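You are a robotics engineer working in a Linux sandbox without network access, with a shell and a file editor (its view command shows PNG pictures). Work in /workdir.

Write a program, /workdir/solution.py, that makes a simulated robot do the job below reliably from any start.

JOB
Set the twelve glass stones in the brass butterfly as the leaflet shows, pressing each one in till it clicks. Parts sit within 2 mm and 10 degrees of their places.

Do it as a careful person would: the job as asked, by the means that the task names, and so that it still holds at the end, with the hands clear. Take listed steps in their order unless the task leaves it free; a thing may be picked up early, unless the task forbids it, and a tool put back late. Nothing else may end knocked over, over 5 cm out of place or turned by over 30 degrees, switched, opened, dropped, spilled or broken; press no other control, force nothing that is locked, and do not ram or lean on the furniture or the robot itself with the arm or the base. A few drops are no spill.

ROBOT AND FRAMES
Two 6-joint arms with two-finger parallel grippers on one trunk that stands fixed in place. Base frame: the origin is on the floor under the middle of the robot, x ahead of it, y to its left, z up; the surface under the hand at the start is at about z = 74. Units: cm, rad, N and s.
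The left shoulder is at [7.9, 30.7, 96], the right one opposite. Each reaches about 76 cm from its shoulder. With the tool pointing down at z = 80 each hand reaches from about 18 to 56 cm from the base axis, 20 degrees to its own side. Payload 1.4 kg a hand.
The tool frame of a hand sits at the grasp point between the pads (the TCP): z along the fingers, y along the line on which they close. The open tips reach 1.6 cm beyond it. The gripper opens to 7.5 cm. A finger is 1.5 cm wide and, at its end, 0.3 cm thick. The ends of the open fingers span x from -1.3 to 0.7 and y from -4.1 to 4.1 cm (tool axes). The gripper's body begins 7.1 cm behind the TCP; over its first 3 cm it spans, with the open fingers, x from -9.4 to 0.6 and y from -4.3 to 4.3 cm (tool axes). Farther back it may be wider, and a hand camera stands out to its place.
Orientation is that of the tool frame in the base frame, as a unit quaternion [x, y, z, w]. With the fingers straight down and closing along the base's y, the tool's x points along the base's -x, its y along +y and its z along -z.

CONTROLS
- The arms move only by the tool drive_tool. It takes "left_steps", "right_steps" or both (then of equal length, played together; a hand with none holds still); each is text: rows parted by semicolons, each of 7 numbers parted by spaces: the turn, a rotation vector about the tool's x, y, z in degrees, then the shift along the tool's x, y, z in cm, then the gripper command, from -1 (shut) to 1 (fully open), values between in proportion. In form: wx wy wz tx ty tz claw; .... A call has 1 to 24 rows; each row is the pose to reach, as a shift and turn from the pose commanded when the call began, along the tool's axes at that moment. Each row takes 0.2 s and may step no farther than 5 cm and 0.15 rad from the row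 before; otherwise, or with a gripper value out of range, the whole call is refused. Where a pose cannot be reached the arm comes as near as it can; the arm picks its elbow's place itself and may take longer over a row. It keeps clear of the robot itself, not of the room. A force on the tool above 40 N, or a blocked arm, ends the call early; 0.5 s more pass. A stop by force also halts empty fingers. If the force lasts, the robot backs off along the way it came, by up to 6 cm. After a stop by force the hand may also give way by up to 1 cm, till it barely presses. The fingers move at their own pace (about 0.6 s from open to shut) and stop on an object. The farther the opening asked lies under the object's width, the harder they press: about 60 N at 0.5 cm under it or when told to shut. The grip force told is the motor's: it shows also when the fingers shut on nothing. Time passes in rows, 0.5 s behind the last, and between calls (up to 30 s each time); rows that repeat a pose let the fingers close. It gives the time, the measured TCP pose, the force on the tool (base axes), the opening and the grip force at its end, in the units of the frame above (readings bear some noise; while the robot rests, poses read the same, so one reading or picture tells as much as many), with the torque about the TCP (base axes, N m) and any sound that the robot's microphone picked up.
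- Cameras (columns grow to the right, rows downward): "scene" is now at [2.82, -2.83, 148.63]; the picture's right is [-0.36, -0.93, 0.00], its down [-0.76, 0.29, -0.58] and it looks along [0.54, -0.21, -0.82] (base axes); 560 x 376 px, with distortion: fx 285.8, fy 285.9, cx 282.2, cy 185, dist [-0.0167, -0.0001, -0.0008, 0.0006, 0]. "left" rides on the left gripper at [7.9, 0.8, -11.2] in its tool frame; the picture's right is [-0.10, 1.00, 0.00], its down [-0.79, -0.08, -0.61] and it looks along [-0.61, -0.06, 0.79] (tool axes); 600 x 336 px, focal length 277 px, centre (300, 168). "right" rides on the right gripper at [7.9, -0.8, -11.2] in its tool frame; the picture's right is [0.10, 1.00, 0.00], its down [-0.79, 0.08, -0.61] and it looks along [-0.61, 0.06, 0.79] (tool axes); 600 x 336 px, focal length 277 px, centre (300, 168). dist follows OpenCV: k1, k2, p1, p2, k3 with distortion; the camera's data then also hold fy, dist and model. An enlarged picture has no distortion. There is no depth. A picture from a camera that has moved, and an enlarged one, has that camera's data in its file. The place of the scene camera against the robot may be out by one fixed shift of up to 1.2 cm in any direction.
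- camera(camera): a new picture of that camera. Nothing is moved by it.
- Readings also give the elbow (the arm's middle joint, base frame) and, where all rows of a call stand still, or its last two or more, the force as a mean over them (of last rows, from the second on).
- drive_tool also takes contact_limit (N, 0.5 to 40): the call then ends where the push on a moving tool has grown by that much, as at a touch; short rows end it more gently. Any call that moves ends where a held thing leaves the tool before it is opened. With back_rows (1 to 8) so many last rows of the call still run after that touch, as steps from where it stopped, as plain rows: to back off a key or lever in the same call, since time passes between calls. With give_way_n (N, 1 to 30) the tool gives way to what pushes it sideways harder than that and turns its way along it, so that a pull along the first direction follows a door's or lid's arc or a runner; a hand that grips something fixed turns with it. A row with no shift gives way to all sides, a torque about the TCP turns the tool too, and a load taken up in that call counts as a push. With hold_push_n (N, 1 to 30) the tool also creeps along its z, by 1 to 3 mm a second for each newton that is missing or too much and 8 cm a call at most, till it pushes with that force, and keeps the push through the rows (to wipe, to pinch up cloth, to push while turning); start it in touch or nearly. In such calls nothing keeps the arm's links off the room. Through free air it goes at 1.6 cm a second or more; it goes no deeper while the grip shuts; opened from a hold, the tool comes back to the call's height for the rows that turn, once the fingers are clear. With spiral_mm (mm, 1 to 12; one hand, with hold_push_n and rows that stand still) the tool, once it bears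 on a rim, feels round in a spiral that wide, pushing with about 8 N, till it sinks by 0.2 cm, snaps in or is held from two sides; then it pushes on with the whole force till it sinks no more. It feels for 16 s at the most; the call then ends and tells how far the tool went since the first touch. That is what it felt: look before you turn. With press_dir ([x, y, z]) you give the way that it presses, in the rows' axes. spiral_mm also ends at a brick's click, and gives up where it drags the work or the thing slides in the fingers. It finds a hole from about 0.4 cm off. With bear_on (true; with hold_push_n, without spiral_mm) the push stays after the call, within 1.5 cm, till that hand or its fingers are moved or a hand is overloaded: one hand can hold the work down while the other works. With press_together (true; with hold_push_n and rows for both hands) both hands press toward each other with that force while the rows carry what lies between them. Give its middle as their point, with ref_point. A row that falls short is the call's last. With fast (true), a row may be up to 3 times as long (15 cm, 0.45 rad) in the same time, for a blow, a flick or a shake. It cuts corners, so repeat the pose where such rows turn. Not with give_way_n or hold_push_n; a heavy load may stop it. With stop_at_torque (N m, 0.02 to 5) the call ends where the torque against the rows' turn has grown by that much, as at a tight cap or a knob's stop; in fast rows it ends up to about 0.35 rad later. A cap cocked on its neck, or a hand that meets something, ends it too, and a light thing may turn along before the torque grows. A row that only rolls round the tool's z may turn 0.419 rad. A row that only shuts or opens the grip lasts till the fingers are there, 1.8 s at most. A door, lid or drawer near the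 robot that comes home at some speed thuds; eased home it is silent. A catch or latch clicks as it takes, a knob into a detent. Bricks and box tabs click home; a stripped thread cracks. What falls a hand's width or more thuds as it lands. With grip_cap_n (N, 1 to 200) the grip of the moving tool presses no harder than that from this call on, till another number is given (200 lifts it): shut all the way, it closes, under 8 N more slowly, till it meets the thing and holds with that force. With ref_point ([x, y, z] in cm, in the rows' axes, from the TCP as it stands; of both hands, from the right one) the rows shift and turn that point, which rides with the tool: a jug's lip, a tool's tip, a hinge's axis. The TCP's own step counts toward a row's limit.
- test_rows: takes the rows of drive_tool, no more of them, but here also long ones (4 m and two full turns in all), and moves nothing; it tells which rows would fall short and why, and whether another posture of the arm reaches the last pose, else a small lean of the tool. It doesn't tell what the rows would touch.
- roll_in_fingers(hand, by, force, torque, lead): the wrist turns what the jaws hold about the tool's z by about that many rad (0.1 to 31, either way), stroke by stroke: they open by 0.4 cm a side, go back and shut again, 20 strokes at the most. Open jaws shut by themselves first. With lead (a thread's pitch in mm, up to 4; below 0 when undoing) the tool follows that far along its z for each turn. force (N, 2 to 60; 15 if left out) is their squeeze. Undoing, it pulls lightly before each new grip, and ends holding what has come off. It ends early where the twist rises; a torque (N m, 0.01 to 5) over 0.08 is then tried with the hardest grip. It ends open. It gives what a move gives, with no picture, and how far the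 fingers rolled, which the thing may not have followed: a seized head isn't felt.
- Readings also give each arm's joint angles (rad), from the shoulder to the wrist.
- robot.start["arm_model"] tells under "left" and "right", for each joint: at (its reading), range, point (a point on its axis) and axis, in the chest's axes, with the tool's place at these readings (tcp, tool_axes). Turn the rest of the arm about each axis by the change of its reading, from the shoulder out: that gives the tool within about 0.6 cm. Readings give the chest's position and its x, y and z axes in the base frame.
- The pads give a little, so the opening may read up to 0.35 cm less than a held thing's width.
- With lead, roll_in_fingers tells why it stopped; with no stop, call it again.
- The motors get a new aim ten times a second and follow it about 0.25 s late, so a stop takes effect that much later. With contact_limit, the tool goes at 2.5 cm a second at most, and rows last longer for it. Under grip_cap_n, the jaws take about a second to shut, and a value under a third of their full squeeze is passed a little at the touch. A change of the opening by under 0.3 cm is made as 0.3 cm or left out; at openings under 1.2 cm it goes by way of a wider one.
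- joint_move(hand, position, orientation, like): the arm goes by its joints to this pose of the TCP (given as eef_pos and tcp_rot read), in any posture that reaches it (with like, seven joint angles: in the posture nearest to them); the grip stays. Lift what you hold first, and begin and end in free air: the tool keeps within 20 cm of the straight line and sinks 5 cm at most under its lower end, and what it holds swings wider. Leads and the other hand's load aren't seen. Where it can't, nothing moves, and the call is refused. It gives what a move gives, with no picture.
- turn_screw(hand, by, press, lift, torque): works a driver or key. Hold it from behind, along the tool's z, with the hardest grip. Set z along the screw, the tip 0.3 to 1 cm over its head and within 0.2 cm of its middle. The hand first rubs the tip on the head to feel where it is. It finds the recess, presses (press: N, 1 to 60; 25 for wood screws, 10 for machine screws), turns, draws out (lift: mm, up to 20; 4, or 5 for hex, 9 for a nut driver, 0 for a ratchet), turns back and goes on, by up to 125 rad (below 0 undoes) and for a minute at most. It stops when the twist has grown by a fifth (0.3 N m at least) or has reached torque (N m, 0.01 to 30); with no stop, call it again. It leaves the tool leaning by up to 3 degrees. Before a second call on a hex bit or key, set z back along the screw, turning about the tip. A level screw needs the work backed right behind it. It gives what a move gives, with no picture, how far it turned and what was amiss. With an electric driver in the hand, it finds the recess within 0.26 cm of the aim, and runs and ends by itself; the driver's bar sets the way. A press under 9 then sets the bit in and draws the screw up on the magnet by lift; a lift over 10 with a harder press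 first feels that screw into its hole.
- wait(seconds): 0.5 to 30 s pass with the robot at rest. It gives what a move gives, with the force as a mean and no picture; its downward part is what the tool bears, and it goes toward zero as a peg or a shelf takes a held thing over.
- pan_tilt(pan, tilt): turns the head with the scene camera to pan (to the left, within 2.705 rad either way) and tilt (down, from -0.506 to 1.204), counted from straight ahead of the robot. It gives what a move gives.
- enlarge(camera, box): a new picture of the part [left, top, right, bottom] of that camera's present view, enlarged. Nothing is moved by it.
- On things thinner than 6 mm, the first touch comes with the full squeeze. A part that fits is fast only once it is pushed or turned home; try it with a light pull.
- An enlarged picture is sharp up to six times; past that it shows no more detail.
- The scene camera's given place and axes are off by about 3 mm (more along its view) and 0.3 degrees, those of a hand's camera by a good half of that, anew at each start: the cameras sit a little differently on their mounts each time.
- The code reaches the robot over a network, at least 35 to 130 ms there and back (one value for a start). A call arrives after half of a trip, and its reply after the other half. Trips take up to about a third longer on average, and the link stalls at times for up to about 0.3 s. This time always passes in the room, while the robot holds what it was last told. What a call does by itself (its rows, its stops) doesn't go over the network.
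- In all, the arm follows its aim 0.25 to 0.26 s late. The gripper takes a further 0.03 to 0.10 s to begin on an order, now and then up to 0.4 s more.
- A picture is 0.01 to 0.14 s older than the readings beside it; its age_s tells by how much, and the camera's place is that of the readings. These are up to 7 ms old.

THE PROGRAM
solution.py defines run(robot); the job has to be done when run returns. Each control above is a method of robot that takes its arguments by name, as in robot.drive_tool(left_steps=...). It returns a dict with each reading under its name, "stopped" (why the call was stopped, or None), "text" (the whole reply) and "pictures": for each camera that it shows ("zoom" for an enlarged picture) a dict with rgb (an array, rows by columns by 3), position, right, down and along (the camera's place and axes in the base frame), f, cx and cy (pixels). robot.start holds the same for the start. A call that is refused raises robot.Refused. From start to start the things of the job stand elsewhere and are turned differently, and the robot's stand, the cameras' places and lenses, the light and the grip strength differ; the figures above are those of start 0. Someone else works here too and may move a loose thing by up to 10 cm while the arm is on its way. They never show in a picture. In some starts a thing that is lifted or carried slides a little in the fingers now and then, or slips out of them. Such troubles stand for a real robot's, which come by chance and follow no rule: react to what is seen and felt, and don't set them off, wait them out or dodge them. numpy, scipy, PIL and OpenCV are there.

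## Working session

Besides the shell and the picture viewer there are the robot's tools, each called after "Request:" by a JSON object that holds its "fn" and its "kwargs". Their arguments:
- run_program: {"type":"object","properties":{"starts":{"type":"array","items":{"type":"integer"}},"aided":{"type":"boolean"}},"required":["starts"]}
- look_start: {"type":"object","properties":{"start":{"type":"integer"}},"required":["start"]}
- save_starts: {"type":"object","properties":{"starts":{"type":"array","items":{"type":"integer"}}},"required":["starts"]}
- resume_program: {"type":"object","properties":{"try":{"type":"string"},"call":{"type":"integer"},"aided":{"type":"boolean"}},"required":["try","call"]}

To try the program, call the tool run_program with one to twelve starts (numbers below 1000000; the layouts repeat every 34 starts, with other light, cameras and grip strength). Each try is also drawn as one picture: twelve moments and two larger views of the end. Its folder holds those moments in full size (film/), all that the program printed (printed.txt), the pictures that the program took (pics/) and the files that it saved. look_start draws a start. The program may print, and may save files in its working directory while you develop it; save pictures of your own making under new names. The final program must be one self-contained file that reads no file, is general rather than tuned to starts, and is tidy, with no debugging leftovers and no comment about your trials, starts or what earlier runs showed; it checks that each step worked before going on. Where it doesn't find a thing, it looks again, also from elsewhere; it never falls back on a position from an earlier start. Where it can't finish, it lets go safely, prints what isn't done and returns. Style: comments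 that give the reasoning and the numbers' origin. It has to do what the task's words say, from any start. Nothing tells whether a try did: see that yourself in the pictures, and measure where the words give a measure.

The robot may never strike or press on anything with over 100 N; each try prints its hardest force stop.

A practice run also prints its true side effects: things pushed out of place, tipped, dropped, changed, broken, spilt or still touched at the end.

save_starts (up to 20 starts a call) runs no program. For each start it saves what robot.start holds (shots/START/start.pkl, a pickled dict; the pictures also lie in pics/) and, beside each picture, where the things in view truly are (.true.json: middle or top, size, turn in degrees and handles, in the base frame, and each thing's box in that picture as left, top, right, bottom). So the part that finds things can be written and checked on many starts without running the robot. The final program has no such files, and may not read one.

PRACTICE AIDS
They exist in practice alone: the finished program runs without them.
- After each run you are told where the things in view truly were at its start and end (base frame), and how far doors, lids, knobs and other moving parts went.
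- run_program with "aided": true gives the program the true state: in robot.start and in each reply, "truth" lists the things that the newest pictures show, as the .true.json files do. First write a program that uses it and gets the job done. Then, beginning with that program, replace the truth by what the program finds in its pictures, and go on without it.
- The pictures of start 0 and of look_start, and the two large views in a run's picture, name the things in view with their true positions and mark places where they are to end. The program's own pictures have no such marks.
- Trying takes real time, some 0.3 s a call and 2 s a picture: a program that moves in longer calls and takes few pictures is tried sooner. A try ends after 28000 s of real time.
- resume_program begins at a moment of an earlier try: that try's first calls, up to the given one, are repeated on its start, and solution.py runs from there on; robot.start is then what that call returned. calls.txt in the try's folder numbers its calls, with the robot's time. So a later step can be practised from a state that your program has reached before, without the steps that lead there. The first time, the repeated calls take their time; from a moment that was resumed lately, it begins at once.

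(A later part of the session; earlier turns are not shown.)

```bash
cd /workdir && sed -n 760,1180p solution.py
```

```text
    return rot(Z * heading) @ rot(-Y * lean) @ np.diag([-1., 1, -1])


def between(a, b, share):
    return Pose(a.R @ rot(share * rotvec(a.R.T @ b.R)), a.p + share * (b.p - a.p))


def eased(count):
    """Shares of a move, row by row, that slow down towards its end."""
    return np.sin(np.arange(1, count + 1) / count * np.pi / 2)


class Trouble(Exception):
    """A step has not gone as planned, so things have to be looked at afresh."""


class Arm:
    """One arm, planned in its joints, because its errors, softness and friction all lie there.

    The joints are: base, shoulder, elbow, and the wrist's pitch, yaw and roll. q is their reading and aim
    their last command; nominal(q) is the pose that the robot reads, tool(q) the pose in the world.
    """

    # From the robot's arm_model: the links' lengths, the forearm's crook and the TCP from the wrist's middle,
    UPPER, FORE, CROOK, WRIST, HAND = 26.41, 25.22, .24, 7.39, np.array([4.4, 0, 16.64])
    # and the joints' ranges less a little, with the elbow kept from snapping through straight.
    LOW = np.array([-2.55, -1.5, .3, -1.5, -1.5, -2.02])
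    HIGH = np.array([2.55, 2.02, 3.0, 1.5, 1.5, 2.02])
    # Measured on the arm: each joint's stiffness (N cm per rad), and how far friction keeps it behind its aim.
    SPRING = np.array([8000, 8000, 8000, 1000, 1000, 1000])
    SLACK = np.array([.0042, .014, .008, .007, .0065, .009])
    # Joints that bear no weight do not stick and jump; they creep after every small change of their aim.
    SIDEWAYS = np.array([1, 0, 0, 0, 1, 1], bool)
    # The right hand as balls (middle, radius), fitted with the body to what test_rows allows: good to ROOM cm.
    BALLS = np.array([(8.8, -.9, -12.1, 2.9), (-3.9, 0, -14.8, 5)]
                     + [(x, side * y, z, radius) for side in (-1, 1)
                        for x, y, z, radius in ((-.3, 1.6, .2, 2.9), (-7.8, 1.9, -6.3, 4.1), (-.3, 3, -4.8, 2.9))])
    ROOM = .6

    def __init__(self, robot, side):
        self.robot, self.side, self.sign = robot, side, 1 if side == 'right' else -1
        self.base = np.array([6, -30 * self.sign, 96])   # on the first joint's axis, 2 cm behind the shoulder
        # What calibration finds: the errors of the joints' readings, of the base's place and of the camera's.
        self.offsets, self.shift, self.mount = np.zeros(6), np.zeros(3), Pose()
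        self.calibrated = self.parked = self.clicked = self.lost = False
        self.read(robot.start)
        self.aim, self.opening = self.q.copy(), 7.5
        self.lens = View(robot.start['pictures'][side])
        self.camera = self.nominal(self.q).inv @ self.lens.pose

    # -- kinematics

    def nominal(self, q):
        out = np.array([np.cos(q[0]), np.sin(q[0]), 0])
        across = np.array([-out[1], out[0], 0])
        upper, fore, wrist = (np.sin(t) * out + np.cos(t) * Z
                              for t in (q[1], q[1] + q[2] - self.CROOK, q[1:4].sum()))
        z = np.cos(q[4]) * wrist + np.sin(q[4]) * across
        x = np.cross(across, wrist)
        x = np.cos(q[5]) * x + np.sin(q[5]) * np.cross(z, x)
        R = np.stack([x, np.cross(z, x), z], 1)
        return Pose(R, self.base + 2 * out + self.UPPER * upper + self.FORE * fore + self.WRIST * wrist + R @ self.HAND)

    def tool(self, q):
        return self.nominal(q + self.offsets).moved(self.shift)

    @property
    def pose(self):
        return self.tool(self.q)

    def solve(self, pose):
        """The joints for this tool pose, and by how much (rad) they stay inside their limits."""
        x, _, z = pose.R.T
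        centre = pose.p - self.shift - pose.R @ self.HAND - self.base
        azimuth = np.arctan2(centre[1], centre[0])
        out = np.array([np.cos(azimuth), np.sin(azimuth), 0])
        across = np.array([-out[1], out[0], 0])
        wrist = unit(z - (z @ across) * across)
        reach = centre - self.WRIST * wrist - 2 * out
        cosine = (reach @ reach - self.UPPER ** 2 - self.FORE ** 2) / (2 * self.UPPER * self.FORE)
        bend = np.arccos(np.clip(cosine, -1, 1))
        shoulder = (np.arctan2(reach @ out, reach[2])
                    - np.arctan2(self.FORE * np.sin(bend), self.UPPER + self.FORE * np.cos(bend)))
        pitch = np.arctan2(wrist @ out, wrist[2]) % (2 * np.pi) - shoulder - bend - self.CROOK
        level = np.cross(across, wrist)
        q = np.array([azimuth, shoulder, bend + self.CROOK, pitch, np.arcsin(np.clip(z @ across, -1, 1)),
                      np.arctan2(x @ np.cross(z, level), x @ level)]) - self.offsets
        margin = min(np.min(q - self.LOW), np.min(self.HIGH - q)) - max(0, cosine - 1)
        return np.clip(q, self.LOW, self.HIGH), margin

    def effort(self, pose):
        """How awkward this tool pose is: 0 at ease, about 3 at the arm's limits, infinity beyond them.

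        An elbow bent by less than 0.6 rad neither follows its aim nor gives way along the arm.
        A lean of 15 degrees gives the camera a good view and still lets the hand press straight down.
        """
        q, margin = self.solve(pose)
        if margin < .06 or q[2] < .6:
            return np.inf
        room, lean = self.body_room(q), -np.arcsin(pose.R[2, 0])
        return (2.5 * ramp(q[2], 1.1, .6) ** 2 + ramp(margin, .3, .06) + .15 * q[5] ** 2 + 1.5 * (lean - 15 * DEG) ** 2
                + (np.inf if room < self.ROOM else 3 * ramp(room, 2.5, self.ROOM) ** 2))

    def body_room(self, q):
        """How far the hand stays from the robot: the beam across its front, the panel under it, three columns."""
        x, y, z = self.nominal(q)(self.BALLS[:, :3] * [1, self.sign, 1]).T
        boxes = np.array([[x - 14.9, np.abs(y) - 42.3, np.abs(z - 82.3) - 2.7], [x - 12.1, np.abs(y) - 42.3, z - 85]])
        boxes = np.linalg.norm(np.maximum(boxes, 0), axis=1) + np.minimum(boxes.max(1), 0)
        columns = [np.hypot(x - 2.5, y - middle) - 7.5 for middle in (-30, 0, 30)]
        return (np.r_[boxes, columns] - self.BALLS[:, 3]).min()

    def off_body(self, pose):
        """The pose, moved forward as far as the robot's body asks."""
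        for _ in range(12):
            lack = self.ROOM - self.body_room(self.solve(pose)[0])
            if lack <= 0:
                break
            pose = pose.moved(X * (lack + .2))
        return pose

    def jacobian(self, q, point):
        """Turn and shift (rows) of a point of the tool for a unit turn of each joint (columns)."""
        pose = self.tool(q)
        near = [self.tool(q + 1e-4 * e) for e in np.eye(6)]
        return np.array([np.r_[rotvec(p.R @ pose.R.T), p(point) - pose(point)] for p in near]).T / 1e-4

    # -- moving

    def read(self, reply):
        j = reply[self.side + '_joint angles']   # the third is fixed, and the left arm mirrors the right
        q = np.array([self.sign * j[0], j[1], j[3], j[4], self.sign * (np.pi / 2 - j[5]), self.sign * j[6]])
        # The tool's position is read more finely than the joints, so it trims them.
        miss = np.array(reply[self.side + '_eef_pos']) - self.nominal(q).p
        self.q = q + np.linalg.lstsq(self.jacobian(q, np.zeros(3))[3:], miss, rcond=.1)[0]
        self.width, self.reply = reply[self.side + '_grip_width'], reply
        self.clicked |= any(sound in str(reply.get('heard')) for sound in ('snap', 'click'))

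    def rows(self, aims):
        """These aims as drive_tool's text, which counts from the last command."""
        start = self.nominal(self.aim).inv
        steps = [start @ self.nominal(aim) for aim in aims]
        return {self.side + '_steps': ';'.join(
            ' '.join(f'{v:.4f}' for v in (*rotvec(step.R) / DEG, *step.p, self.opening / 3.75 - 1)) for step in steps)}

    def allows(self, path):
        """Whether the robot, which knows its own body best, would go along these postures."""
        picked = np.linspace(0, len(path) - 1, min(len(path), 24)).round().astype(int)
        return 'fall short' not in self.robot.test_rows(**self.rows([path[i] for i in picked]))['text']

    def drive(self, aims, opening=None):
        """Play joint aims, one a row; steps too long for a row are divided."""
        self.opening = self.opening if opening is None else float(np.clip(opening, 0, 7.5))
        if self.lost:
            self.regain()
        rows, last = [], self.aim
        for aim in aims:
            a, b = self.nominal(last), self.nominal(aim)
            # A row may step 5 cm and 0.15 rad; four fifths of that are used.
            count = int(max(norm(b.p - a.p) / 4, angle(a, b) / .12, np.abs(aim - last).max() / .15)) + 1
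            rows += [last + (aim - last) * (i + 1) / count for i in range(count)]
            last = aim
        for first in range(0, len(rows), 24):
            self.read(self.robot.drive_tool(**self.rows(rows[first:first + 24])))
            self.aim = rows[first:first + 24][-1]
            if self.reply['stopped'] or 'hand out of reach' in self.reply['text']:
                self.aim, self.lost = self.q.copy(), True
                raise Trouble(self.reply['stopped'] or 'the hand fell short of its way')

    def regain(self):
        """Rows count from the robot's last command, which a stop changes; a move to where the tool stands fixes it."""
        here, self.aim = self.nominal(self.q), self.q.copy()
        try:
            self.read(self.robot.joint_move(hand=self.side, position=here.p.tolist(),
                                            orientation=Rotation.from_matrix(here.R).as_quat().tolist(),
                                            like=self.reply[self.side + '_joint angles']))
            self.lost = False
        except self.robot.Refused:
            pass   # too near the robot's body: it is tried again before the next move

    def follow(self, path, opening=None):
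        """Go along joint postures; each joint is aimed ahead by what its friction holds back.

        The way a joint goes is taken over the last four rows, so that an eased ending does not drop its lead.
        """
        path = np.array([self.q, *path])
        ahead = self.SLACK * np.tanh((path[1:] - path[np.maximum(np.arange(len(path) - 1) - 3, 0)]) / .002)
        lead = self.aim - self.q
        for row, change in zip(ahead, np.diff(path, axis=0)):
            lead = np.clip(lead + change, -self.SLACK, self.SLACK)
            row[self.SIDEWAYS] = lead[self.SIDEWAYS]
        self.drive(path[1:] + ahead, opening)

    def line(self, goal, step=1.5, opening=None):
        """Go straight to goal at about step cm a row."""
        start = self.pose
        count = int(np.pi / 2 * max(norm(goal.p - start.p) / step, angle(start, goal) / .07)) + 2
        self.follow([self.solve(self.off_body(between(start, goal, share)))[0] for share in eased(count)], opening)

    def route(self, goal, height):
        """Postures from above the present place to above goal, with the TCP at this height or more."""
        start, end = (self.solve(self.off_body(pose.moved(Z * max(0, height - pose.p[2]))))[0]
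                      for pose in (self.pose, goal))
        path = []
        for share in eased(int(np.abs(end - start).max() / .07) + 2):
            q = start + share * (end - start)
            for _ in range(3):
                q[1] -= max(0, height - self.tool(q).p[2]) / 50   # the shoulder lifts the hand some 50 cm a rad
            path.append(q if self.body_room(q) > self.ROOM else self.solve(self.off_body(self.tool(q)))[0])
        return path

    def travel(self, goal, height, opening=None):
        """Up to this height, across and down."""
        path = self.route(goal, height)
        if self.pose.p[2] < height - .5:
            self.line(self.pose.moved(Z * (height - self.pose.p[2])), 2)
        self.follow(path, opening)
        if goal.p[2] < height:
            self.line(goal, 1.5)

    def settle(self, goal, point=TIP, within=(.15, .05, .07), tries=6):
        """Bring the tool's point to its place in goal: within so many cm (radial, across, up).

        The heading has to be right within half a degree, which is 0.015 cm at the long stone's end.
        """
        last, nearest = np.zeros(6), np.inf
        for attempt in itertools.count():
            pose = self.pose
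            error = np.r_[rotvec(goal.R @ pose.R.T), goal(point) - pose(point)]
            axes = rot(Z * self.q[0]).T
            bad = np.abs(axes @ error[3:]) > within
            nearest = min(nearest, norm(error[3:]))
            good = not (bad.any() or abs(error[2]) > .008 or norm(error[:2]) > .03)
            if good or attempt >= tries + 2 * (norm(error[3:]) > .4):   # two more tries make up for a jump
                break
            # Elbow and wrist pitch jump by millimetres when they break free, so they rest while the
            # radial error is small; the other four joints creep finely.
            free = np.ones(6) if bad[0] or norm(error[:2]) > .03 else np.array([1, 1, 0, 0, 1, 1])
            weigh = np.diag([3, 3, 10, 1 if free.all() else 0, 1, 1]) @ np.kron(np.eye(2), axes)
            J = weigh @ self.jacobian(self.q, point) * free
            change = np.linalg.solve(J.T @ J + np.diag([.5, .5, 5, 5, 5, .5]), J.T @ weigh @ error)
            # A joint that is to go on keeps the lead that it has needed; one that turns back starts a little short.
            way = np.sign(change) * (np.abs(change) > .0004)
            lead = np.where(way * last > 0, way * np.clip(way * (self.aim - self.q), .7 * self.SLACK, 2.5 * self.SLACK),
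                            way * .85 * self.SLACK)
            creep = np.clip(self.aim - self.q + change, -2.5 * self.SLACK, 2.5 * self.SLACK)
            self.ease_to(self.q + change + np.where(self.SIDEWAYS, creep, lead))
            last = way
        if nearest > .8:   # far more than friction explains: the hand is caught, or the command unknown
            self.lost = True
            raise Trouble('the hand does not get to its place')

    def pushing(self, goal, force, point):
        """The aim at which the joint springs hold the tool at goal while its point exerts force (N)."""
        q = self.solve(goal)[0]
        return q + self.jacobian(q, point)[3:].T @ force / self.SPRING

    def ease_to(self, aim):
        self.drive([self.aim + (aim - self.aim) * share for share in eased(4)])

    def grip(self, opening):
        self.drive([self.aim] * 2, opening)   # such rows last till the fingers are there

    # -- looking

    def look(self, point=None, half=None):
        """A hand picture, whole or so many cm to each side of point, placed in the world."""
        box = zoom_box(self.lens, self.pose @ self.mount @ self.camera, point, half)
        view = View(self.robot.enlarge(camera=self.side, box=box)['pictures']['zoom'])
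        view.pose = self.pose @ self.mount @ self.nominal(self.q).inv @ view.pose
        return view


def zoom_box(lens, pose, point, half):
    """The part of a camera's picture, in its own proportions, that shows half cm round point.

    It is never less than a sixth, since greater enlargement shows no more.
    """
    if point is None:
        return [0, 0, *map(int, lens.size)]
    lens.pose = pose
    reach = lens.size / 2 * np.clip(half * lens.scale(point) / (lens.size[1] / 2), 1 / 6, 1)
    middle = np.clip(lens.project(point), reach, lens.size - reach)
    return [int(round(v)) for v in (*(middle - reach), *(middle + reach))]


# ---------------------------------------------------------------- the bench: what is where, and safe moves

class Stone:
    """A loose stone and about where its middle is."""

    def __init__(self, shape, middle):
        self.shape, self.middle = shape, middle
        self.moves = 0      # how often it has been put down
        self.taken = None   # the tool's pose where it was last picked up
        # How much too low it is seen. Black mirrors the ground at its edges, so it looks smaller and farther.
        self.low = .12 * (shape.kind == 'black')


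class Bench:
    """Places are kept as the scene camera sees them; each arm learns to go by those."""

    def __init__(self, robot):
        self.robot, self.butterfly = robot, Butterfly()
        self.shapes = {kind: Shape(kind) for kind in PLANS}
        self.arms = [Arm(robot, 'right'), Arm(robot, 'left')]
        self.level = 74.   # the table's height as the task gives it, till it has been measured
        self.lens = self.fly = self.chart = None   # the scene camera, the butterfly's pose, the table from above
        self.loose, self.done = [], set()          # the stones yet to be set, and the bezels that are filled
        self.misses = []   # places where the hand camera did not find the stone that was seen there

    def outline(self, fly):
        return fly(lifted(self.butterfly.outline, 0))

    def seat(self, bezel):
        return self.fly(BEZELS[bezel][1])

    # -- the scene camera

    def look(self, point=None, half=None):
        box = zoom_box(self.lens, self.lens.pose, point, half)
        return View(self.robot.enlarge(camera='scene', box=box)['pictures']['zoom'])

    def find_butterfly(self, view):
        """The pose of the largest butterfly-shaped patch of brass in the view, or None."""
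        # Two cells a cm over all that the arms can reach; a template of 71 holds the 30 cm butterfly however turned.
        grid = np.stack(np.meshgrid(np.arange(15, 90, .5), np.arange(-60, 50, .5), [self.level]), -1)[:, :, 0]
        brass = ramp(brassness(view.sample(view.project(grid))), .35, .55)
        guesses = []
        for yaw in np.arange(0, 360, 5) * DEG:
            shape = np.zeros((71, 71), np.float32)
            cv2.fillPoly(shape, [np.int32(self.butterfly.outline @ rot(Z * yaw)[:2, :2].T * 2 + 35.5)], 1)
            template = (2 * shape - cv2.dilate(shape, np.ones((7, 7)))) / shape.sum()
            _, best, _, (column, row) = cv2.minMaxLoc(cv2.matchTemplate(brass, template, cv2.TM_CCORR))
            guesses.append((best, Pose(rot(Z * yaw), grid[row + 35, column + 35] + Z * PLATE)))
        best, pose = max(guesses, key=lambda guess: guess[0])
        # Its apparent size gives the table's height the first time; after that the height is kept.
        doubt = firm([.003, .003, .1], [1.5, 1.5, .001 if self.chart else 1.5])
        pose, support = self.butterfly.fit([self.look(pose.p, 13)], pose, (1.2, .8, .5, .3, .2, .15, .15), doubt)
        # In full view it matches by about 0.65 with some 800 points; less is let pass for stones lying on it.
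        return Pose(rot(Z * rotvec(pose.R)[2]), pose.p) if best > .45 and support > 80 else None

    def survey(self):
        """With the arms out of the way, find the butterfly, the free ground and the loose stones."""
        for arm in self.arms:
            self.park(arm)
        # The first way of the head takes in the table between the arms; the others are for a second look.
        for pan, tilt in ((-.22, 1), (.25, .9), (-.6, .9)):
            if self.lens is None:
                self.robot.pan_tilt(pan=pan, tilt=tilt)
                self.lens = View(self.robot.camera(camera='scene')['pictures']['scene'])
            whole = self.look()
            fly = self.find_butterfly(whole)
            if fly:
                break
            self.lens = None
        else:
            raise Trouble('the butterfly is not to be seen')
        self.fly, self.level = fly, fly.p[2] - PLATE
        # The smallest stone is 5 pixels wide in the whole picture, so the table is gone over in nine enlarged tiles.
        views = [whole] + [self.look(np.array([x, y, self.level]), 12) for x in (26, 43, 61) for y in (-38, -10, 18)]
        self.chart, self.loose = Chart(views, self.level, self.outline(fly)), []
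        if self.done:
            view = self.look(fly.p, 13)
            self.done = {bezel for bezel in self.done if not self.is_empty(bezel, view)}
        self.gather(self.chart.blobs(views), self.look, sure=.6)

    def is_empty(self, bezel, view):
        """Whether brass shows where the top of this bezel's stone should be."""
        kind, seat = BEZELS[bezel]
        points = self.fly(lifted(PLANS[kind] * .5, 1) + seat)
        brass = np.median(brassness(view.sample(view.project(points)[None])))
        return brass > .5

    def lacking(self, kind):
        """Whether fewer loose stones of this kind are known than bezels are waiting for."""
        return (sum(other == kind and bezel not in self.done for bezel, (other, _) in enumerate(BEZELS))
                > sum(stone.shape.kind == kind for stone in self.loose))

    def gather(self, blobs, look, sure):
        """Take the best blobs for the stones not yet found; those under sure must stand a close look."""
        for strength, kind, place in blobs:
            middle, shape = np.r_[place, self.level + 1], self.shapes[kind]
            known = [stone.middle for stone in self.loose] + [self.seat(bezel) for bezel in self.done]
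            mirage = sum(norm(place - other[:2]) < 1.5 for other in self.misses) > 1
            if self.lacking(kind) and not mirage and all(norm(place - other[:2]) > 1.2 for other in known):
                # In these coarser pictures stones score 0.56 or more, and other spots hardly ever over 0.5.
                if strength > sure or shape.find(look(middle, 3), middle, .8)[1] > .54:
                    self.loose.append(Stone(shape, middle))

    def search(self, kind):
        """Look for a missing stone with the hand cameras, first along the strip that the robot's front hides.

        The places are 15 to 18 cm apart, so that the views from 15 cm over the table overlap.
        """
        for x in (27, 42):
            for arm in self.arms:
                for y in (-42, -24, -6):
                    goal = Pose(hand_turn(arm.sign * 80 * DEG, 0), [x, y * arm.sign, self.level + 15])
                    if arm.effort(goal) < np.inf:
                        self.take_up(arm)
                        self.go(arm, goal, 7.5)
                        views = [arm.look()]
                        self.gather(Chart(views, self.level, self.outline(self.fly)).blobs(views), arm.look, sure=1)
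                        if not self.lacking(kind):
                            return

    # -- the hand cameras

    def see_butterfly(self, views, pivot=np.zeros(3), rough=False):
        """The butterfly as this posture of the arm has it, and the support for that.

        A calibrated arm errs by up to 1 cm; before that (rough) by 3 cm and 6 degrees. Its edges repeat
        at such distances, so the fit sets out from five places.
        """
        reaches, doubt, spread = (.7, .45, .28, .2, .12, .08), firm([.01, .01, .05], .5), 1
        if rough:
            reaches, doubt, spread = (2, 1.5, 1, .7, .5, .28, .2, .12, .1), firm(.07, 1.5), 2
        fits = [self.butterfly.fit(views, self.fly.moved(spread * shift), reaches, doubt, pivot)
                for shift in (0 * X, X, -X, Y, -Y)]
        return max(fits, key=lambda fit: fit[1])
```

```bash
cd /workdir && sed -n 1180,1540p solution.py
```

```text
    def calibrate(self, arm):
        """Learn the errors of the arm's joints from views of the butterfly, and its camera's from the fingers."""
        sights, views = [], []

        def misses(x):
            # A sight is good to 0.003 rad and 0.15 cm. The errors that the task allows for lie mostly in the
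            # wrist (2 to 6 degrees) and in the scene camera's place (up to 1.2 cm).
            arm.offsets, arm.shift = x[:6], x[6:]
            pairs = [(arm.tool(q) @ arm.mount, true) for q, true in sights]
            return np.concatenate([np.r_[rotvec(a.R @ b.R.T) / .003, (a.p - b.p) / .15] for a, b in pairs]
                                  + [x[:6] / [.012, .012, .012, .04, .04, .04], x[6:] / .7])

        toward = self.fly.p - arm.base
        bearing, out = np.arctan2(toward[1], toward[0]), unit(toward * [1, 1, 0])
        # Five postures that between them move every joint over the range in which it will work.
        postures = (0, 20, 8, 16), (-45, 25, 4, 10), (0, 35, 16, 11), (45, 25, 4, 10), (0, 5, 7, 9)
        for turn, lean, back, height in postures:
            # With the elbow nearly straight the readings err by up to 1.6 cm more than in the working range,
            # so a far butterfly is looked at from farther back, leaning more.
            for less in range(40):
                goal = Pose(hand_turn(bearing + turn * DEG, min(lean + less, 45) * DEG))
                goal.p = self.fly.p - out * (back + less) + Z * height - goal.R[:, 2] * [5, 5, 0]
                q, margin = arm.solve(goal)
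                if (margin > .2 and q[2] > 1.1) or (goal.p - arm.base) @ out < 25:
                    break
            goal.p[2] += max(0, 4 - self.relief().room(goal(np.r_[HAND_BODY, hand_points(0, 7.5)])))
            self.go(arm, goal, 7.5)
            view = arm.look()
            seen, support = self.see_butterfly([view], rough=True)
            view.pose = arm.camera
            views.append(view)
            if support > 120:
                sights.append((arm.q, self.fly @ seen.inv @ arm.pose @ arm.mount))
            arm.mount = see_fingers(views, arm.width).inv
            best = least_squares(misses, np.r_[arm.offsets, arm.shift], loss='soft_l1')
            arm.offsets, arm.shift = best.x[:6], best.x[6:]
        # A sight that disagrees by ten times the usual scatter means that the butterfly was moved meanwhile.
        if len(sights) < 4 or np.abs(best.fun[:-9]).max() > 10:
            arm.offsets, arm.shift = np.zeros(6), np.zeros(3)
            raise Trouble('the hand camera does not find the butterfly where it was')
        arm.calibrated = True

    # -- moving

    def relief(self, without=None):
        """The heights of all that a hand could meet, but for one stone; a loose one may lean 0.5 cm higher."""
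        things = self.chart.heights.copy()
        for stone in self.loose:
            paint(things, stone.middle[:2] + polygon(16, 1, 1) * (stone.shape.radius + .2), 0)
        ground = paint(np.float32(self.chart.board) * BOARD, self.outline(self.fly), PLATE)
        for bezel, (kind, seat) in enumerate(BEZELS):
            paint(ground, self.fly(lifted(grown(PLANS[kind], GAP + WALL), 0) + seat), PLATE + RIM)
            paint(ground, self.fly(lifted(grown(PLANS[kind], -.1), 0) + seat), PLATE + TALL * (bezel in self.done))
        heights = ground
        for stone in self.loose:
            if stone is not without:
                top = read_chart(ground, stone.middle) + TALL + .5
                ring = stone.middle[:2] + polygon(16, 1, 1) * stone.shape.radius
                heights = np.maximum(heights, paint(np.zeros_like(heights), ring, float(top)))
        return Relief(heights + self.level, things + self.level)

    def passage(self, arm, goal):
        """The lowest height at which the arm can swing to goal, so that a stone that slips has not far to fall."""
        if not self.chart:
            return self.level + 18
        relief, points = self.relief(), np.r_[HAND_BODY, hand_points(0, 5), [TIP + .8 * Z]]
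        margin = 1.3 if arm.calibrated else 4   # the arm sags by up to 1 cm, and errs by 3 till calibrated
        for height in self.level + np.arange(4, 22, 1.):
            if all(relief.room(arm.tool(q)(points)) > margin for q in arm.route(goal, height)):
                break
        return height

    def can_go(self, arm, goal):
        """Whether the robot agrees to the whole way there."""
        path = arm.route(goal, self.passage(arm, goal))
        descent = [arm.off_body(between(arm.tool(path[-1]), goal, share)) for share in (.25, .5, .75, 1)]
        return arm.allows(path + [arm.solve(pose)[0] for pose in descent])

    def go(self, arm, goal, opening=None):
        arm.parked = False
        arm.travel(goal, self.passage(arm, goal), opening)

    def park(self, arm):
        """Put the arm out to its side, where it neither hides the table nor meets the other arm."""
        if not arm.parked:
            self.go(arm, Pose(hand_turn(-1.1 * arm.sign, 0), [18, -55 * arm.sign, 98]))
            arm.parked = True

    def take_up(self, arm):
        """Make this the arm that works."""
        for other in self.arms:
            if other is not arm:
                self.park(other)
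        if not arm.calibrated:
            if arm.parked:   # the other arm's errors may have crept into the butterfly's place
                self.fly = self.find_butterfly(self.look()) or self.fly
            self.calibrate(arm)


# ---------------------------------------------------------------- taking and putting down stones

GIRDLE = Z * .56          # the middle of a stone's upright sides
LEANS = np.arange(-36, 53, 4) * DEG   # beyond these the gripper's body or its camera meets the table
PLAY = 1.1                # how much wider than a stone the fingers are opened
SURE = .17                # a misread stone gets a certainty of up to 0.13, a rightly read one mostly 0.2 to 0.5
# Plans are ranked by costs on one scale: 1 is a slight drawback, 4 the work of putting a stone down again.


def grip_pose(lean, height):
    """The tool closing along y, its pads centred over the origin and their lowest point at this height.

    The part of a pad that gets down to the stone moves along the finger's end as the hand leans.
    """
    R = hand_turn(0, lean)
    middle = np.array([np.interp(lean / DEG, [-35, -20, 0, 45], [-.9, -.55, .05, .6]), 0, TIP[2]])
    lowest = min((R @ TIP)[2], (R @ (TIP - 1.2 * X))[2])
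    return Pose(R, [-(R @ middle)[0], 0, height - lowest])


def tilt_of(R):
    return np.arccos(np.clip(R[2, 2], -1, 1)) / DEG


def unrest(shape, held, lean):
    """The work left when a stone is let go at this lean: none upright, one turn on its side, two on its crown.

    Up to about 40 degrees its weight lies over its foot, so that it drops upright.
    """
    R = hand_turn(0, lean) @ held.R
    height = -((shape.corners - MIDDLE) @ R[2]).min()
    return (np.interp(tilt_of(R), [0, 15, 28, 45, 90, 102, 125, 180], [0, .3, 2, 8, 10, 12, 18, 20])
            + 2 * height + 1.5 * (lean - 15 * DEG) ** 2)


class Hands(Bench):
    """Taking a stone in the way that leaves the least work, and putting it down."""

    def __init__(self, robot):
        super().__init__(robot)
        self.load = None                # (arm, stone, its pose in the tool's frame) while one is held
        self.reserved = np.zeros(CELLS.shape[:2], np.uint8)   # ground on which nothing may be put down
        self.chosen, self.failures = None, []   # the tool pose being tried, and those that led to trouble

    def distance(self, arm, point):
        return norm((point - arm.base)[:2])

    def bearing(self, arm, point):
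        return np.arctan2(point[1] - arm.base[1], point[0] - arm.base[0])

    def arm_for(self, point):
        """The right arm, unless the point is beyond its upright reach of 56 cm and nearer to the left."""
        right, left = self.arms
        return right if self.distance(right, point) < max(56, self.distance(left, point) + 2) else left

    def first_allowed(self, arm, options):
        """Of options (cost, tool pose, ...) the cheapest that the robot agrees to go to."""
        def cost(option):   # what has gone wrong once is not simply repeated
            return option[0] + 2 * sum(norm(option[1].p - old.p) < 2.5 and angle(option[1], old) < .5
                                       for old in self.failures)

        for option in sorted((option for option in options if option[0] < np.inf), key=cost)[:40]:
            if self.can_go(arm, option[1]):
                self.chosen = option[1]
                return option
        return None

    # -- looking at a stone

    def hover(self, arm, stone, views):
        """Bring the camera to 16 cm from the stone, on another side than in views; False if there is no way."""
        relief, fingers, options = self.relief(stone), hand_points(5, 5), []
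        for turn, lean, height in itertools.product(np.arange(-105, 106, 15) * DEG, LEANS[::2], (3.5, 6)):
            R = hand_turn(self.bearing(arm, stone.middle) + turn, lean)
            pose = Pose(R, stone.middle + Z * height - R @ (TIP + Z - X))
            sameness = sum(ramp(norm(pose(arm.camera.p) - view.pose.p), 12, 0) for view in views)
            options.append((arm.effort(pose) + relief.cost(pose.moved(-Z), fingers) + height / 3 + 5 * sameness, pose))
        option = self.first_allowed(arm, options)
        if option:
            self.go(arm, option[1], 5)
        return option is not None

    def identify(self, stone, view):
        """The certainty and pose of a loose stone; one that is already set must not pass for it."""
        certainty, pose = stone.shape.identify(view, stone.middle, 1.5)
        return -1 if any(norm(pose.p - self.seat(bezel)) < 1 for bezel in self.done) else certainty, pose

    def study(self, arm, stone):
        """The stone's pose, from up to four sides if the first leave doubt; None if this arm gets no view.

        Bare ground gets a certainty of about -0.3; the more views there have been, the more is asked of the best.
        """
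        views, best = [], (-1, None)
        while best[0] < SURE and len(views) < 4 and self.hover(arm, stone, views):
            views.append(arm.look(stone.middle, 3.2))
            best = max(best, self.identify(stone, views[-1]), key=lambda reading: reading[0])
            if best[0] < (-.2, -.05, 0, .03)[len(views) - 1]:
                self.misses.append(stone.middle)
                raise Trouble(f'the {stone.shape.kind} stone is not where it was seen')
        return best[1]

    def see_held(self, arm, shape, held, view, benefit):
        """The stone's pose in the fingers and its score; it differs from held only for so much benefit."""
        view = copy.copy(view)
        view.pose = arm.mount @ arm.camera
        shown = np.abs(held(shape.points)[:, 1]) < arm.width / 2 - .08   # the pads hide the rest
        fits = [shape.fit(view, held, (), None, shown)]
        fits.append(shape.fit(view, held, (.3, .2, .12, .08, .06, .06), firm(.05, .3), shown))
        # Between the pads it can have slid along them and turned about the line on which they close.
        chance, slid = np.random.default_rng(0), []
        for _ in range(40):
            pose = held.turned(Y * chance.normal(0, .22), held(MIDDLE)).moved(chance.normal(0, [.25, .02, .25]))
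            slid.append(shape.fit(view, pose, (.25, .15, .1, .07, .06), firm([.04, .1, .04], [.3, .05, .3]), shown))
        ranks = [fits[0][1] + benefit, fits[1][1]] + [score - .2 for _, score in slid]
        return (fits + slid)[np.argmax(ranks)]

    # -- planning

    def seating(self, arm, shape, held, places, relief):
        """The cost of setting a stone that is held like this, and the best of its places on the butterfly."""
        width = shape.width(held.R[1])
        fingers, best = hand_points(width, width + PLAY), (np.inf, None)
        if held.inv(fingers)[:, 2].min() < RIM + .08:   # the fingers would land on the rim first
            return best
        for place in places:
            pose = self.fly @ place @ held.inv
            cost = 1.5 * arm.effort(pose)
            if cost < best[0]:
                best = min(best, (cost + relief.cost(pose.moved(.15 * Z), fingers), place), key=lambda way: way[0])
        return best

    def places(self, bezel):
        """All poses that a stone may have in this bezel."""
        kind, seat = BEZELS[bezel]
        return [twin.moved(seat) for twin in self.shapes[kind].twins]

    def grasps(self, arm, stone, pose, bezel):
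        """All ways to take the stone, as (cost, tool pose, opening, stone in the tool), with the work they leave."""
        shape, relief = stone.shape, self.relief(stone)
        error = relief.error(pose(np.r_[shape.points, shape.corners]))
        tilt, leaves, options = tilt_of(pose.R), {}, []
        axes = [(side, 0) for side in shape.sides] + [(Z, 1), (-Z, 1)]
        if len(shape.plan) < 16:   # an angular stone may offer only its corners, which hold less well
            axes += [(corner, 3) for corner in unit(lifted(shape.plan, 0))]
        for axis, penalty in axes:
            closing = pose.R @ axis
            if abs(closing[2]) > np.sin(32 * DEG):   # the pads would slide off such faces
                continue
            # The fingers close level and turn the stone's faces square to them.
            level = unit(closing * [1, 1, 0])
            squared = pose.turned(np.cross(closing, level) * 1.03, pose(GIRDLE))
            up = Z if 55 < tilt < 125 or axis[2] else squared.R[:, 2] * np.sign(squared.R[2, 2])
            up = unit(up - (up @ level) * level)
            frame = Pose(np.stack([np.cross(level, up), level, up], 1), pose(MIDDLE if axis[2] else GIRDLE))
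            width = shape.width(axis)
            opening = max(width, 2 * np.abs((pose(shape.corners) - frame.p) @ level).max()) + PLAY
            fingers = hand_points(width, opening)
            # Taken by its ends, the long stone turns more easily in the pads, and the oval can shoot out like a pip.
            penalty += 25 * closing[2] ** 2 + {'black': .5, 'purple': 3.5}.get(shape.kind, 0) * (width > 2)
            slant = np.arcsin(frame.R[2, 0])
            # An upright stone is taken high enough to clear the rim; others are taken round their middle.
            for lean, shallow in itertools.product(LEANS, (0, .17)):
                tool = frame @ grip_pose(lean - slant, shallow - .35 * (tilt > 55))
                cost = penalty + 6 * shallow + arm.effort(tool)
                if cost < np.inf:
                    cost += relief.cost(tool.moved(-error * Z), fingers)
                if cost < np.inf:
                    held = tool.inv @ squared
                    key = tuple(np.round(np.r_[held.R[:, 2], held(MIDDLE), width], 2))
                    if key not in leaves:
                        leaves[key] = 4 + 2 * stone.moves + min(unrest(shape, held, other) for other in LEANS)
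                        if bezel is not None:
                            setting = self.seating(arm, shape, held, self.places(bezel), relief)[0]
                            leaves[key] = min(leaves[key], setting)
                    options.append((cost + leaves[key], tool, opening, held))
        return options

    def resting_places(self, arm, stone, then):
        """Free spots on the table or the board, within easy reach of this arm and of the arm then.

        Best is 40 cm from the arm, 32 cm or more out from the robot's front, with 5 cm free all round.
        """
        taken = paint(self.reserved.copy(), self.outline(self.fly), 1)
        for other in self.loose:
            if other is not stone:
                paint(taken, other.middle[:2] + polygon(16, 1, 1) * other.shape.radius, 1)
        spots = []
        for ground, height in ((self.chart.table & ~self.chart.board, 0), (self.chart.board, BOARD)):
            room = cv2.distanceTransform(np.pad(ground & ~taken, 1), cv2.DIST_L2, 5)[1:-1, 1:-1] / FINE
            grid = np.s_[::2 * FINE, ::2 * FINE]
            for place, free in zip(CELLS[grid][room[grid] > 2.5], room[grid][room[grid] > 2.5]):
                spot = np.r_[place, self.level + height]
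                cost = (abs(self.distance(arm, spot) - 40) / 6 + max(0, self.distance(then, spot) - 48) / 2
                        + max(0, 32 - spot[0]) / 4 + max(0, 5 - free) + norm(spot - arm.pose.p) / 30)
                spots.append((cost, spot))
        chosen = []
        for cost, spot in sorted(spots, key=lambda spot: spot[0]):
            if len(chosen) < 12 and all(norm(spot - other) > 3.5 for _, other in chosen):
                chosen.append((cost, spot))
        return chosen

    # -- acting

    def pick(self, arm, stone, bezel):
        """Take the stone; False if this arm has no way to."""
        shape = stone.shape
        self.take_up(arm)
        pose = self.study(arm, stone)
        if pose is None:
            return False
        for _ in range(3):
            stone.middle = pose(MIDDLE)
            option = self.first_allowed(arm, self.grasps(arm, stone, pose, bezel))
            if not option:
                return False
            _, tool, opening, held = option
            # A second look from just above the grasp leaves little to the arm's errors.
            rise = pose(shape.corners)[:, 2].max() + .8 - tool([TIP, TIP - 1.2 * X])[:, 2].min()
            above = arm.off_body(tool.moved(Z * rise))
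            self.go(arm, above, opening)
            arm.settle(above, within=(.3, .15, .3), tries=2)
            view = arm.look(stone.middle, 3.2)
            again, score = shape.refit(view, pose)
            if score > .6 and angle(again, pose) < 12 * DEG:
                break
            # Either the stone has been moved, or this view is a poor one: seen flat, a facet mirrors the table.
            certainty, fresh = self.identify(stone, view)
            if certainty < SURE:
                if score < .4 and shape.colour(view, again) < .25:
                    raise Trouble(f'the {shape.kind} stone is no longer where it was seen')
                again = again if score > .4 and angle(again, pose) < 12 * DEG else pose
                break
            again = min((fresh @ twin for twin in shape.twins), key=lambda twin: angle(twin, pose))
            if angle(again, pose) < 12 * DEG:
                break
            pose = fresh
        else:
            raise Trouble(f'the views of the {shape.kind} stone disagree')
        if len(shape.twins) < 16:   # a round stone's heading matters too little to follow it
            tool = tool.turned(Z * rotvec(again.R @ pose.R.T)[2], pose(GIRDLE))
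        # Distance comes only from apparent size, so along the line of sight the two views have equal say.
        shift, ray = again(GIRDLE) - pose(GIRDLE), unit(pose(GIRDLE) - view.pose.p)
        tool = tool.moved(shift - (shift @ ray) * ray / 2 + stone.low * Z)
        arm.line(tool, .4)
        arm.settle(arm.off_body(tool))
        held = arm.pose.inv @ tool @ held
        held.p[1] -= held(MIDDLE)[1]   # the closing fingers centre it
        arm.grip(0)
        # The pads give, so the opening reads up to 0.35 cm less than the stone's width.
        if not -.45 < arm.width - shape.width(held.R[1]) < .2:
            raise Trouble(f'the fingers did not take the {shape.kind} stone squarely')
        self.load, stone.taken = (arm, stone, held), tool
        arm.line(arm.pose.moved(Z * 2.5))
        self.check_load(arm.look((arm.pose @ held)(MIDDLE), 3), -1)
        stone.low = np.clip(stone.low + .8 * tool.R[2] @ (self.load[2](MIDDLE) - held(MIDDLE)), -.2, .4)
        return True

    def check_load(self, view, benefit):
        """Make sure that the stone is still held, and see where it now sits in the fingers."""
        arm, stone, held = self.load
        if arm.width < 1:   # the narrowest stone is 1.3 cm wide
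```

```bash
cd /workdir && sed -n 1540,1880p solution.py
```

```text
        if arm.width < 1:   # the narrowest stone is 1.3 cm wide
            raise Trouble(f'the {stone.shape.kind} stone has slipped out')
        seen, score = self.see_held(arm, stone.shape, held, view, benefit)
        if score > .4:
            self.load = arm, stone, seen

    def put_down(self, then=None):
        """Put the held stone on a free spot, as nearly upright as the hand can lean."""
        arm, stone, held = self.load
        shape, relief, fingers = stone.shape, self.relief(stone), hand_points(arm.width, arm.width + PLAY)
        for lean in sorted(LEANS, key=lambda lean: unrest(shape, held, lean)):
            upright = tilt_of(hand_turn(0, lean) @ held.R) < 35
            options = []
            for cost, spot in self.resting_places(arm, stone, then if upright and then else arm):
                for heading in self.bearing(arm, spot) + np.arange(-90, 91, 30) * DEG:
                    R = hand_turn(heading, lean)
                    lowest = min((held(shape.corners) @ R[2]).min(), (fingers @ R[2]).min() - .1)
                    tool = Pose(R, spot - R @ held(MIDDLE) * [1, 1, 0] - lowest * Z)
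                    # A stone that needs another turn needs room for the hand to lean both ways.
                    later = [] if upright else [Pose(rot(Z * heading), spot) @ grip_pose(other, .4)
                                                for other in LEANS[[1, -2]]]
                    cramp = sum(min(5, arm.effort(pose) + relief.cost(pose, fingers)) for pose in later)
                    options.append((cost + arm.effort(tool) + relief.cost(tool.moved(.2 * Z), fingers) + cramp, tool))
            option = self.first_allowed(arm, options)
            if option:
                break
        tool = option[1] if option else stone.taken   # with no free spot, it goes back where it came from
        self.go(arm, tool.moved(Z * 1.2))
        # 3 N bend the joints by about 0.8 cm, more than the doubt about the ground's height.
        arm.follow([arm.pushing(tool.moved(Z * up), -force * Z, held(MIDDLE))
                    for up, force in ((.9, 0), (.6, 0), (.3, 0), (0, 0), (0, 1), (0, 2), (0, 2.5), (0, 2.5))])
        stone.middle, stone.moves = (arm.pose @ held)(MIDDLE), stone.moves + 1
        self.release(arm)

    def release(self, arm):
        """Take the strain off the arm, so that it does not jerk, then open a little and rise."""
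        self.load = None
        arm.ease_to(arm.q)
        arm.grip(arm.width + PLAY)
        arm.line(arm.pose.moved(Z * 3), .8)

    def move(self, stone, bezel=None):
        """Take the stone and set it in the bezel if this grip allows it; else put it down in a better way."""
        setter = self.arm_for(stone.middle if bezel is None else self.seat(bezel))
        first = setter if self.distance(setter, stone.middle) < 57 else self.arm_for(stone.middle)
        for arm in sorted(self.arms, key=lambda arm: arm is not first):
            # Leaning as far as it may, a hand gets to the table 70 cm from its arm's base.
            if self.distance(arm, stone.middle) < 71 and self.pick(arm, stone, bezel):
                if bezel is None or not self.insert(bezel):
                    self.put_down(setter)
                return
        raise Trouble(f'neither hand can get at the {stone.shape.kind} stone')


# ---------------------------------------------------------------- the job

class Job(Hands):
    """Setting the stones one after the other, and carrying on after trouble."""

    def __init__(self, robot):
        super().__init__(robot)
        self.stale, self.troubles = True, 0     # whether the table has to be looked at afresh, and how often so far
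        self.home, self.drags = None, 0         # where the butterfly lay before it was drawn nearer, and how often
        self.attempts = collections.Counter()   # how often a stone has been tried in each bezel

    def sight(self, arm, bezel, views):
        """The butterfly's pose as the arm, standing where it does, has to take it."""
        seat = BEZELS[bezel][1]
        fly, support = self.see_butterfly(views, seat)
        if support < 100:   # a true fit has 250 points or more, even at the tip of a wing
            raise Trouble('the butterfly is not where it was seen')
        self.fly = Pose(rot(Z * rotvec(fly.R)[2]), np.r_[fly.p[:2], self.fly.p[2]])
        return fly

    def insert(self, bezel):
        """Set the held stone and press it till it clicks; False, with the stone still held, if this grip won't do.

        After two attempts in one grip, the fault more likely lies with the grip or with what was seen.
        """
        arm, stone, _ = self.load
        shape, places = stone.shape, self.places(bezel)
        for attempt in range(2):
            cost, place = self.seating(arm, shape, self.load[2], places, self.relief(stone))
            if cost > 7 + 2 * stone.moves:   # a new grip would be less trouble
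                return False
            places, above = [place], (self.fly @ place).moved(Z * 1.2) @ self.load[2].inv
            if attempt:
                arm.line(above, .5)
            else:
                self.go(arm, above)
            views = [arm.look(), arm.look(self.seat(bezel) + Z, 4)]
            self.check_load(views[1], .25)
            seat, held = self.sight(arm, bezel, views) @ place, self.load[2]
            arm.clicked = False
            try:
                self.work_in(bezel, seat)
                self.press(arm, seat @ held.inv, held.p, self.attempts[bezel])
            finally:
                # Whatever else happens, a stone that has clicked must not be lifted again.
                if arm.clicked:
                    self.done.add(bezel)
                    self.loose.remove(stone)
                    self.load = None
            if arm.clicked:
                self.release(arm)
                return True
        raise Trouble(f'the {shape.kind} stone does not click in')

    def work_in(self, bezel, seat):
        """Bring the stone into its bezel as one does by hand: one corner first, against the wall, then flat.

        The bezel leaves 0.05 cm of play and the arm errs by up to 0.15. Tilted by 0.2 rad and held back by
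        0.25 cm, the corner surely lands inside; the forces are low enough not to drag the butterfly far.
        """
        arm, stone, held = self.load
        shape, relief = stone.shape, self.relief(stone)
        normals = side_normals(shape.plan)
        outward = unit(normals + np.roll(normals, 1, 0))
        slope, drift = .15 if shape.kind == 'black' else .2, 0 * Z   # the long stone rises enough with less

        def at(tilt, back, up):
            """The tool's pose with the stone tilted and held back by these shares, and its corner so high."""
            tilted = seat.turned(np.cross(Z, way) * slope * tilt, seat(corner))
            return tilted.moved(Z * up - way * doubt * back + drift * tilt) @ held.inv

        # Drawing the stone towards the shoulder works best; other ways are for want of room, or after failures.
        for turn in np.roll([180, 160, 200, 270, 180, 90, 0], -self.attempts[bezel]) * DEG:
            k = np.argmax(lifted(outward, 0) @ seat.R.T @ rot(Z * (arm.q[0] + turn)) @ X)
            way, corner = seat.R @ np.r_[outward[k], 0], np.r_[shape.plan[k], 0]
            # The flatter the camera's view, the greater the doubt along it.
            doubt = .25 + .2 * ramp(abs(way @ (seat @ held.inv @ arm.camera).R[:, 2]), .75, .95)
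            if arm.effort(at(1, 1, .4)) + relief.cost(at(1, 1, .6), hand_points(arm.width, arm.width)) < 6:
                break
        else:
            slope = 0
        # Tilting moves the wrist by 4 cm, over which the arm's error can change by 1 cm: hence another sight.
        arm.line(at(1, 1, 1.1), .4)
        drift = self.sight(arm, bezel, [arm.look(), arm.look(seat.p, 4)])(BEZELS[bezel][1]) - seat.p
        arm.line(at(1, 1, RIM + .15), .3)
        arm.settle(at(1, 1, RIM + .15), held(corner), (.12, .06, .12), 4)
        # 1.5 N against each of the corner's walls overcome the stone's and the wrist's friction.
        push = way * (2 if self.attempts[bezel] else 1.5) / (outward[k] @ normals[k])
        # Down past the rim, onto the floor, into the corner, a wriggle to seat it there, and then flat.
        path = [(at(1, 1, up), 0 * Z) for up in (RIM + .1, RIM, RIM - .1)]
        path += [(at(1, 1, .15), -force * Z) for force in (.7, 1.4)]
        path += [(at(1, 1 - share, .15), share * push - 1.5 * Z) for share in (.3, .6, 1)]
        path += [(at(1, 0, .15), rot(Z * turn * DEG) @ push - 1.5 * Z) for turn in (30, 60, 30, -30, -60, -30, 0)]
        path += [(at(1 - share, 0, .15 * (1 - share)), (1 - share / 3) * push - 1.5 * (1 + share) * Z)
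                 for share in (.2, .4, .6, .8, 1, 1)]
        path += [(at(0, 0, 0), -3 * Z)] * 2
        arm.follow([arm.pushing(pose, force, held.p) for pose, force in path])
        self.attempts[bezel] += 1
        if (arm.pose(held.p) - seat.p)[2] > 1.05:   # on the rim it would stand 0.3 cm high, on a stone 1.4
            raise Trouble(f'something lies in the bezel of the {shape.kind} stone')

    def press(self, arm, tool, point, attempts):
        """Press ever harder till the stone clicks: push fits take up to 25 N, and the robot stops at 40.

        A stone that withstands 22 N most likely sits on the rim, so more is used only after two fresh starts.
        """
        for force in (10, 16, 22, 27, 31)[:3 + (attempts - 1) // 2]:
            if not arm.clicked and norm(arm.reply[arm.side + '_force']) < 32:
                aim = arm.pushing(tool, -force * Z, point)
                arm.ease_to(aim + arm.SLACK * np.tanh((aim - arm.q) / .02))
        arm.ease_to(arm.q)

    def set_stone(self, bezel):
        """One step towards a stone in this bezel; True once it is there."""
        if bezel in self.done or not self.bring_near():
            return bezel in self.done
        kind, seat = BEZELS[bezel][0], self.seat(bezel)
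        if not any(stone.shape.kind == kind for stone in self.loose):
            self.search(kind)
        stone = min((stone for stone in self.loose if stone.shape.kind == kind), default=None,
                    key=lambda stone: norm(stone.middle - seat) - 100 * stone.moves)
        if not stone:
            self.misses.clear()
            raise Trouble(f'no {kind} stone is to be seen')
        # Other stones must leave 1.8 cm for the fingers, and more if that was not enough.
        for other in self.loose:
            if other is not stone and norm((other.middle - seat)[:2]) < (
                    other.shape.radius + stone.shape.radius + 1.8 + 2 * max(0, stone.moves - 1)):
                self.move(other)
                return False
        self.move(stone, bezel)
        return bezel in self.done

    # -- moving the butterfly

    def span(self, fly):
        """How far the farthest empty bezel lies from the arm that is nearer to it."""
        seats = fly([seat for bezel, (_, seat) in enumerate(BEZELS) if bezel not in self.done])
        return np.min([norm((seats - arm.base)[:, :2]) for arm in self.arms], 0).max()

    def sweep(self, target):
        """The ground that the butterfly passes over on its way to target."""
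        swept = np.zeros_like(self.reserved)
        for share in np.linspace(0, 1, 8):
            paint(swept, self.outline(between(self.fly, target, share)), 1)
        return swept

    def in_the_way(self, target):
        """The loose stones that it would push along; those that lie on it ride with it."""
        new = self.sweep(target) & ~cv2.dilate(self.sweep(self.fly), disc(.4))
        room = cv2.distanceTransform(1 - new, cv2.DIST_L2, 5) / FINE
        return [stone for stone in self.loose if read_chart(room, stone.middle) < stone.shape.radius + .6]

    def bring_near(self):
        """Draw a far butterfly nearer: beyond 60 cm the hand has to lean by over 30 degrees to get there.

        True if it may stay where it is. The more often this has been tried, the more it takes to try again.
        """
        enough = 60.5 + 1.5 * self.drags
        if self.span(self.fly) < enough:
            return True
        blocked = cv2.dilate(self.chart.board | self.chart.things | 1 - self.chart.top, disc(.8))
        options = [(self.span(self.fly), self.fly)]
        for x, y, turn in itertools.product(np.arange(-14, 1), np.arange(-12, 13), (-15, 0, 15)):
            target = self.fly.turned(Z * turn * DEG, self.fly.p).moved([x, y, 0])
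            cost = max(56, self.span(target)) + .15 * np.hypot(x, y) + .02 * abs(turn)
            way = (self.outline(between(self.fly, target, share)) for share in (1, .7, .4))
            if cost < options[0][0] and not any(read_chart(blocked, outline).any() for outline in way):
                options.append((cost, target))
        options = sorted(options, key=lambda option: option[0])[:60]
        _, target = min(options, key=lambda option: option[0] + .3 * len(self.in_the_way(option[1])))
        if self.span(self.fly) < self.span(target) + 2:   # too little gain for the trouble
            return True
        self.reserved, self.drags = self.sweep(target), self.drags + 1
        try:
            for stone in self.in_the_way(target):
                self.move(stone)
        finally:
            self.reserved[:] = 0
        self.home = self.home or self.fly
        self.drag(target)
        return False

    def put_back(self):
        """A butterfly that was drawn nearer ends where it lay, well within the 5 cm and 30 degrees allowed."""
        if self.home is None or (norm(self.fly.p - self.home.p) < 3.5 and angle(self.fly, self.home) < 20 * DEG):
            return True
        self.drag(self.home)
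        return False

    def drag(self, target):
        """Slide the butterfly to target, holding it by the outer walls of a bezel."""
        relief, options = self.relief(), []
        for arm, (bezel, (kind, seat)) in itertools.product(self.arms, enumerate(BEZELS)):
            for side, lean in itertools.product(self.shapes[kind].sides, np.array([10, 20, 30]) * DEG):
                grip = Pose(np.stack([np.cross(side, Z), side, Z], 1), seat) @ grip_pose(lean, 0)
                width = self.shapes[kind].width(side) + 2 * (GAP + WALL)
                # A wide bezel near the middle holds the butterfly best against turning.
                cost = (arm.effort(self.fly @ grip) + arm.effort(target @ grip) + norm(seat) / 10 - width / 3
                        + 2 * (kind == 'purple') + (arm is not self.arms[0]))
                if cost < np.inf:
                    cost += relief.cost((self.fly @ grip).moved(.2 * Z), hand_points(width + .8, width + PLAY)) / 2
                options.append((cost, arm, bezel, grip, width))
        cost, arm, bezel, grip, width = min(options, key=lambda option: option[0])
        if cost == np.inf:
            raise Trouble('no bezel can be taken hold of')
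        self.take_up(arm)
        self.go(arm, (self.fly @ grip).moved(2.2 * Z), width + PLAY)
        tool = self.sight(arm, bezel, [arm.look(), arm.look(self.seat(bezel), 4)]) @ grip
        arm.line(tool.moved(.5 * Z), .4)
        arm.settle(tool.moved(.5 * Z))
        # The wall is only 0.3 cm high, so the fingertips bear lightly on the plate while they close.
        arm.follow([arm.pushing(tool.moved(Z * up), -force * Z, TIP)
                    for up, force in ((.3, 0), (.1, 0), (0, 1), (0, 2), (0, 2))])
        arm.grip(width - .5)
        if abs(arm.width - width) < .35:
            goal = (target @ grip).moved(Z * (tool.p[2] - (target @ grip).p[2]))
            count = int(max(norm(goal.p - tool.p) / .3, angle(goal, tool) / .02)) + 2   # 1.5 cm a second
            force = -1.5 * Z
            arm.follow([arm.pushing(between(tool, goal, share), force, TIP) for share in np.linspace(0, 1, count)])
            # The soft joints trail by 0.7 cm a newton, and the brass takes some 5 N to slide.
            for _ in range(5):
                lag = (goal.p - arm.pose.p) * [1, 1, 0]
                if norm(lag) > .8:
                    force = force + unit(lag) * min(1.5, norm(lag))
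                    arm.ease_to(arm.pushing(goal, force, TIP))
        self.release(arm)
        self.survey()   # this shows how far it has got; the caller drags again if need be

    # -- the whole

    def let_go(self):
        """After trouble: put down what is held, and lift the hands off whatever they touch."""
        if self.load and self.load[0].width > 1:
            self.put_down()
        self.load = None
        for arm in self.arms:
            if arm.pose.p[2] < self.level + 5:
                self.release(arm)

    def persist(self, step, patience):
        """Repeat step till it says that it is done, looking afresh after each of so many troubles."""
        troubles = 0
        for _ in range(patience + 10):   # ten are for stones that are turned over or moved out of the way
            try:
                self.chosen = None
                if self.stale:
                    self.let_go()
                    self.survey()
                    self.stale = False
                if step():
                    return True
            except (Trouble, self.robot.Refused) as trouble:
                print(f'Looking afresh: {trouble}.')
                self.stale, troubles, self.troubles = True, troubles + 1, self.troubles + 1
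                self.failures += [self.chosen] if self.chosen else []
                if troubles == patience:
                    break
                if troubles == 4:   # so many in a row may lie with what the arms have learnt
                    for arm in self.arms:
                        arm.calibrated = False
        return False

    def review(self):
        """Clear the hands away and look over the table; False if the butterfly cannot be seen."""
        self.stale = True
        return self.persist(lambda: True, 3)

    def run(self):
        if not self.review():
            print('Not done: the butterfly was not found, so no stone is set.')
            return
        for _ in range(2):   # the second round is for what the look after the first finds amiss
            for bezel in range(len(BEZELS)):
                if bezel not in self.done and self.troubles < 40:   # beyond that, going on only risks harm
                    self.persist(functools.partial(self.set_stone, bezel), 8)
            if not self.review() or len(self.done) == len(BEZELS):
                break
        if not self.persist(self.put_back, 4):
            print('Not done: the butterfly is not back in its place.')
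            self.review()
        missing = [kind for bezel, (kind, _) in enumerate(BEZELS) if bezel not in self.done]
        print(f'Not done: stones not set: {", ".join(missing)}.' if missing else 'All twelve stones are set.')


def run(robot):
    Job(robot).run()
```

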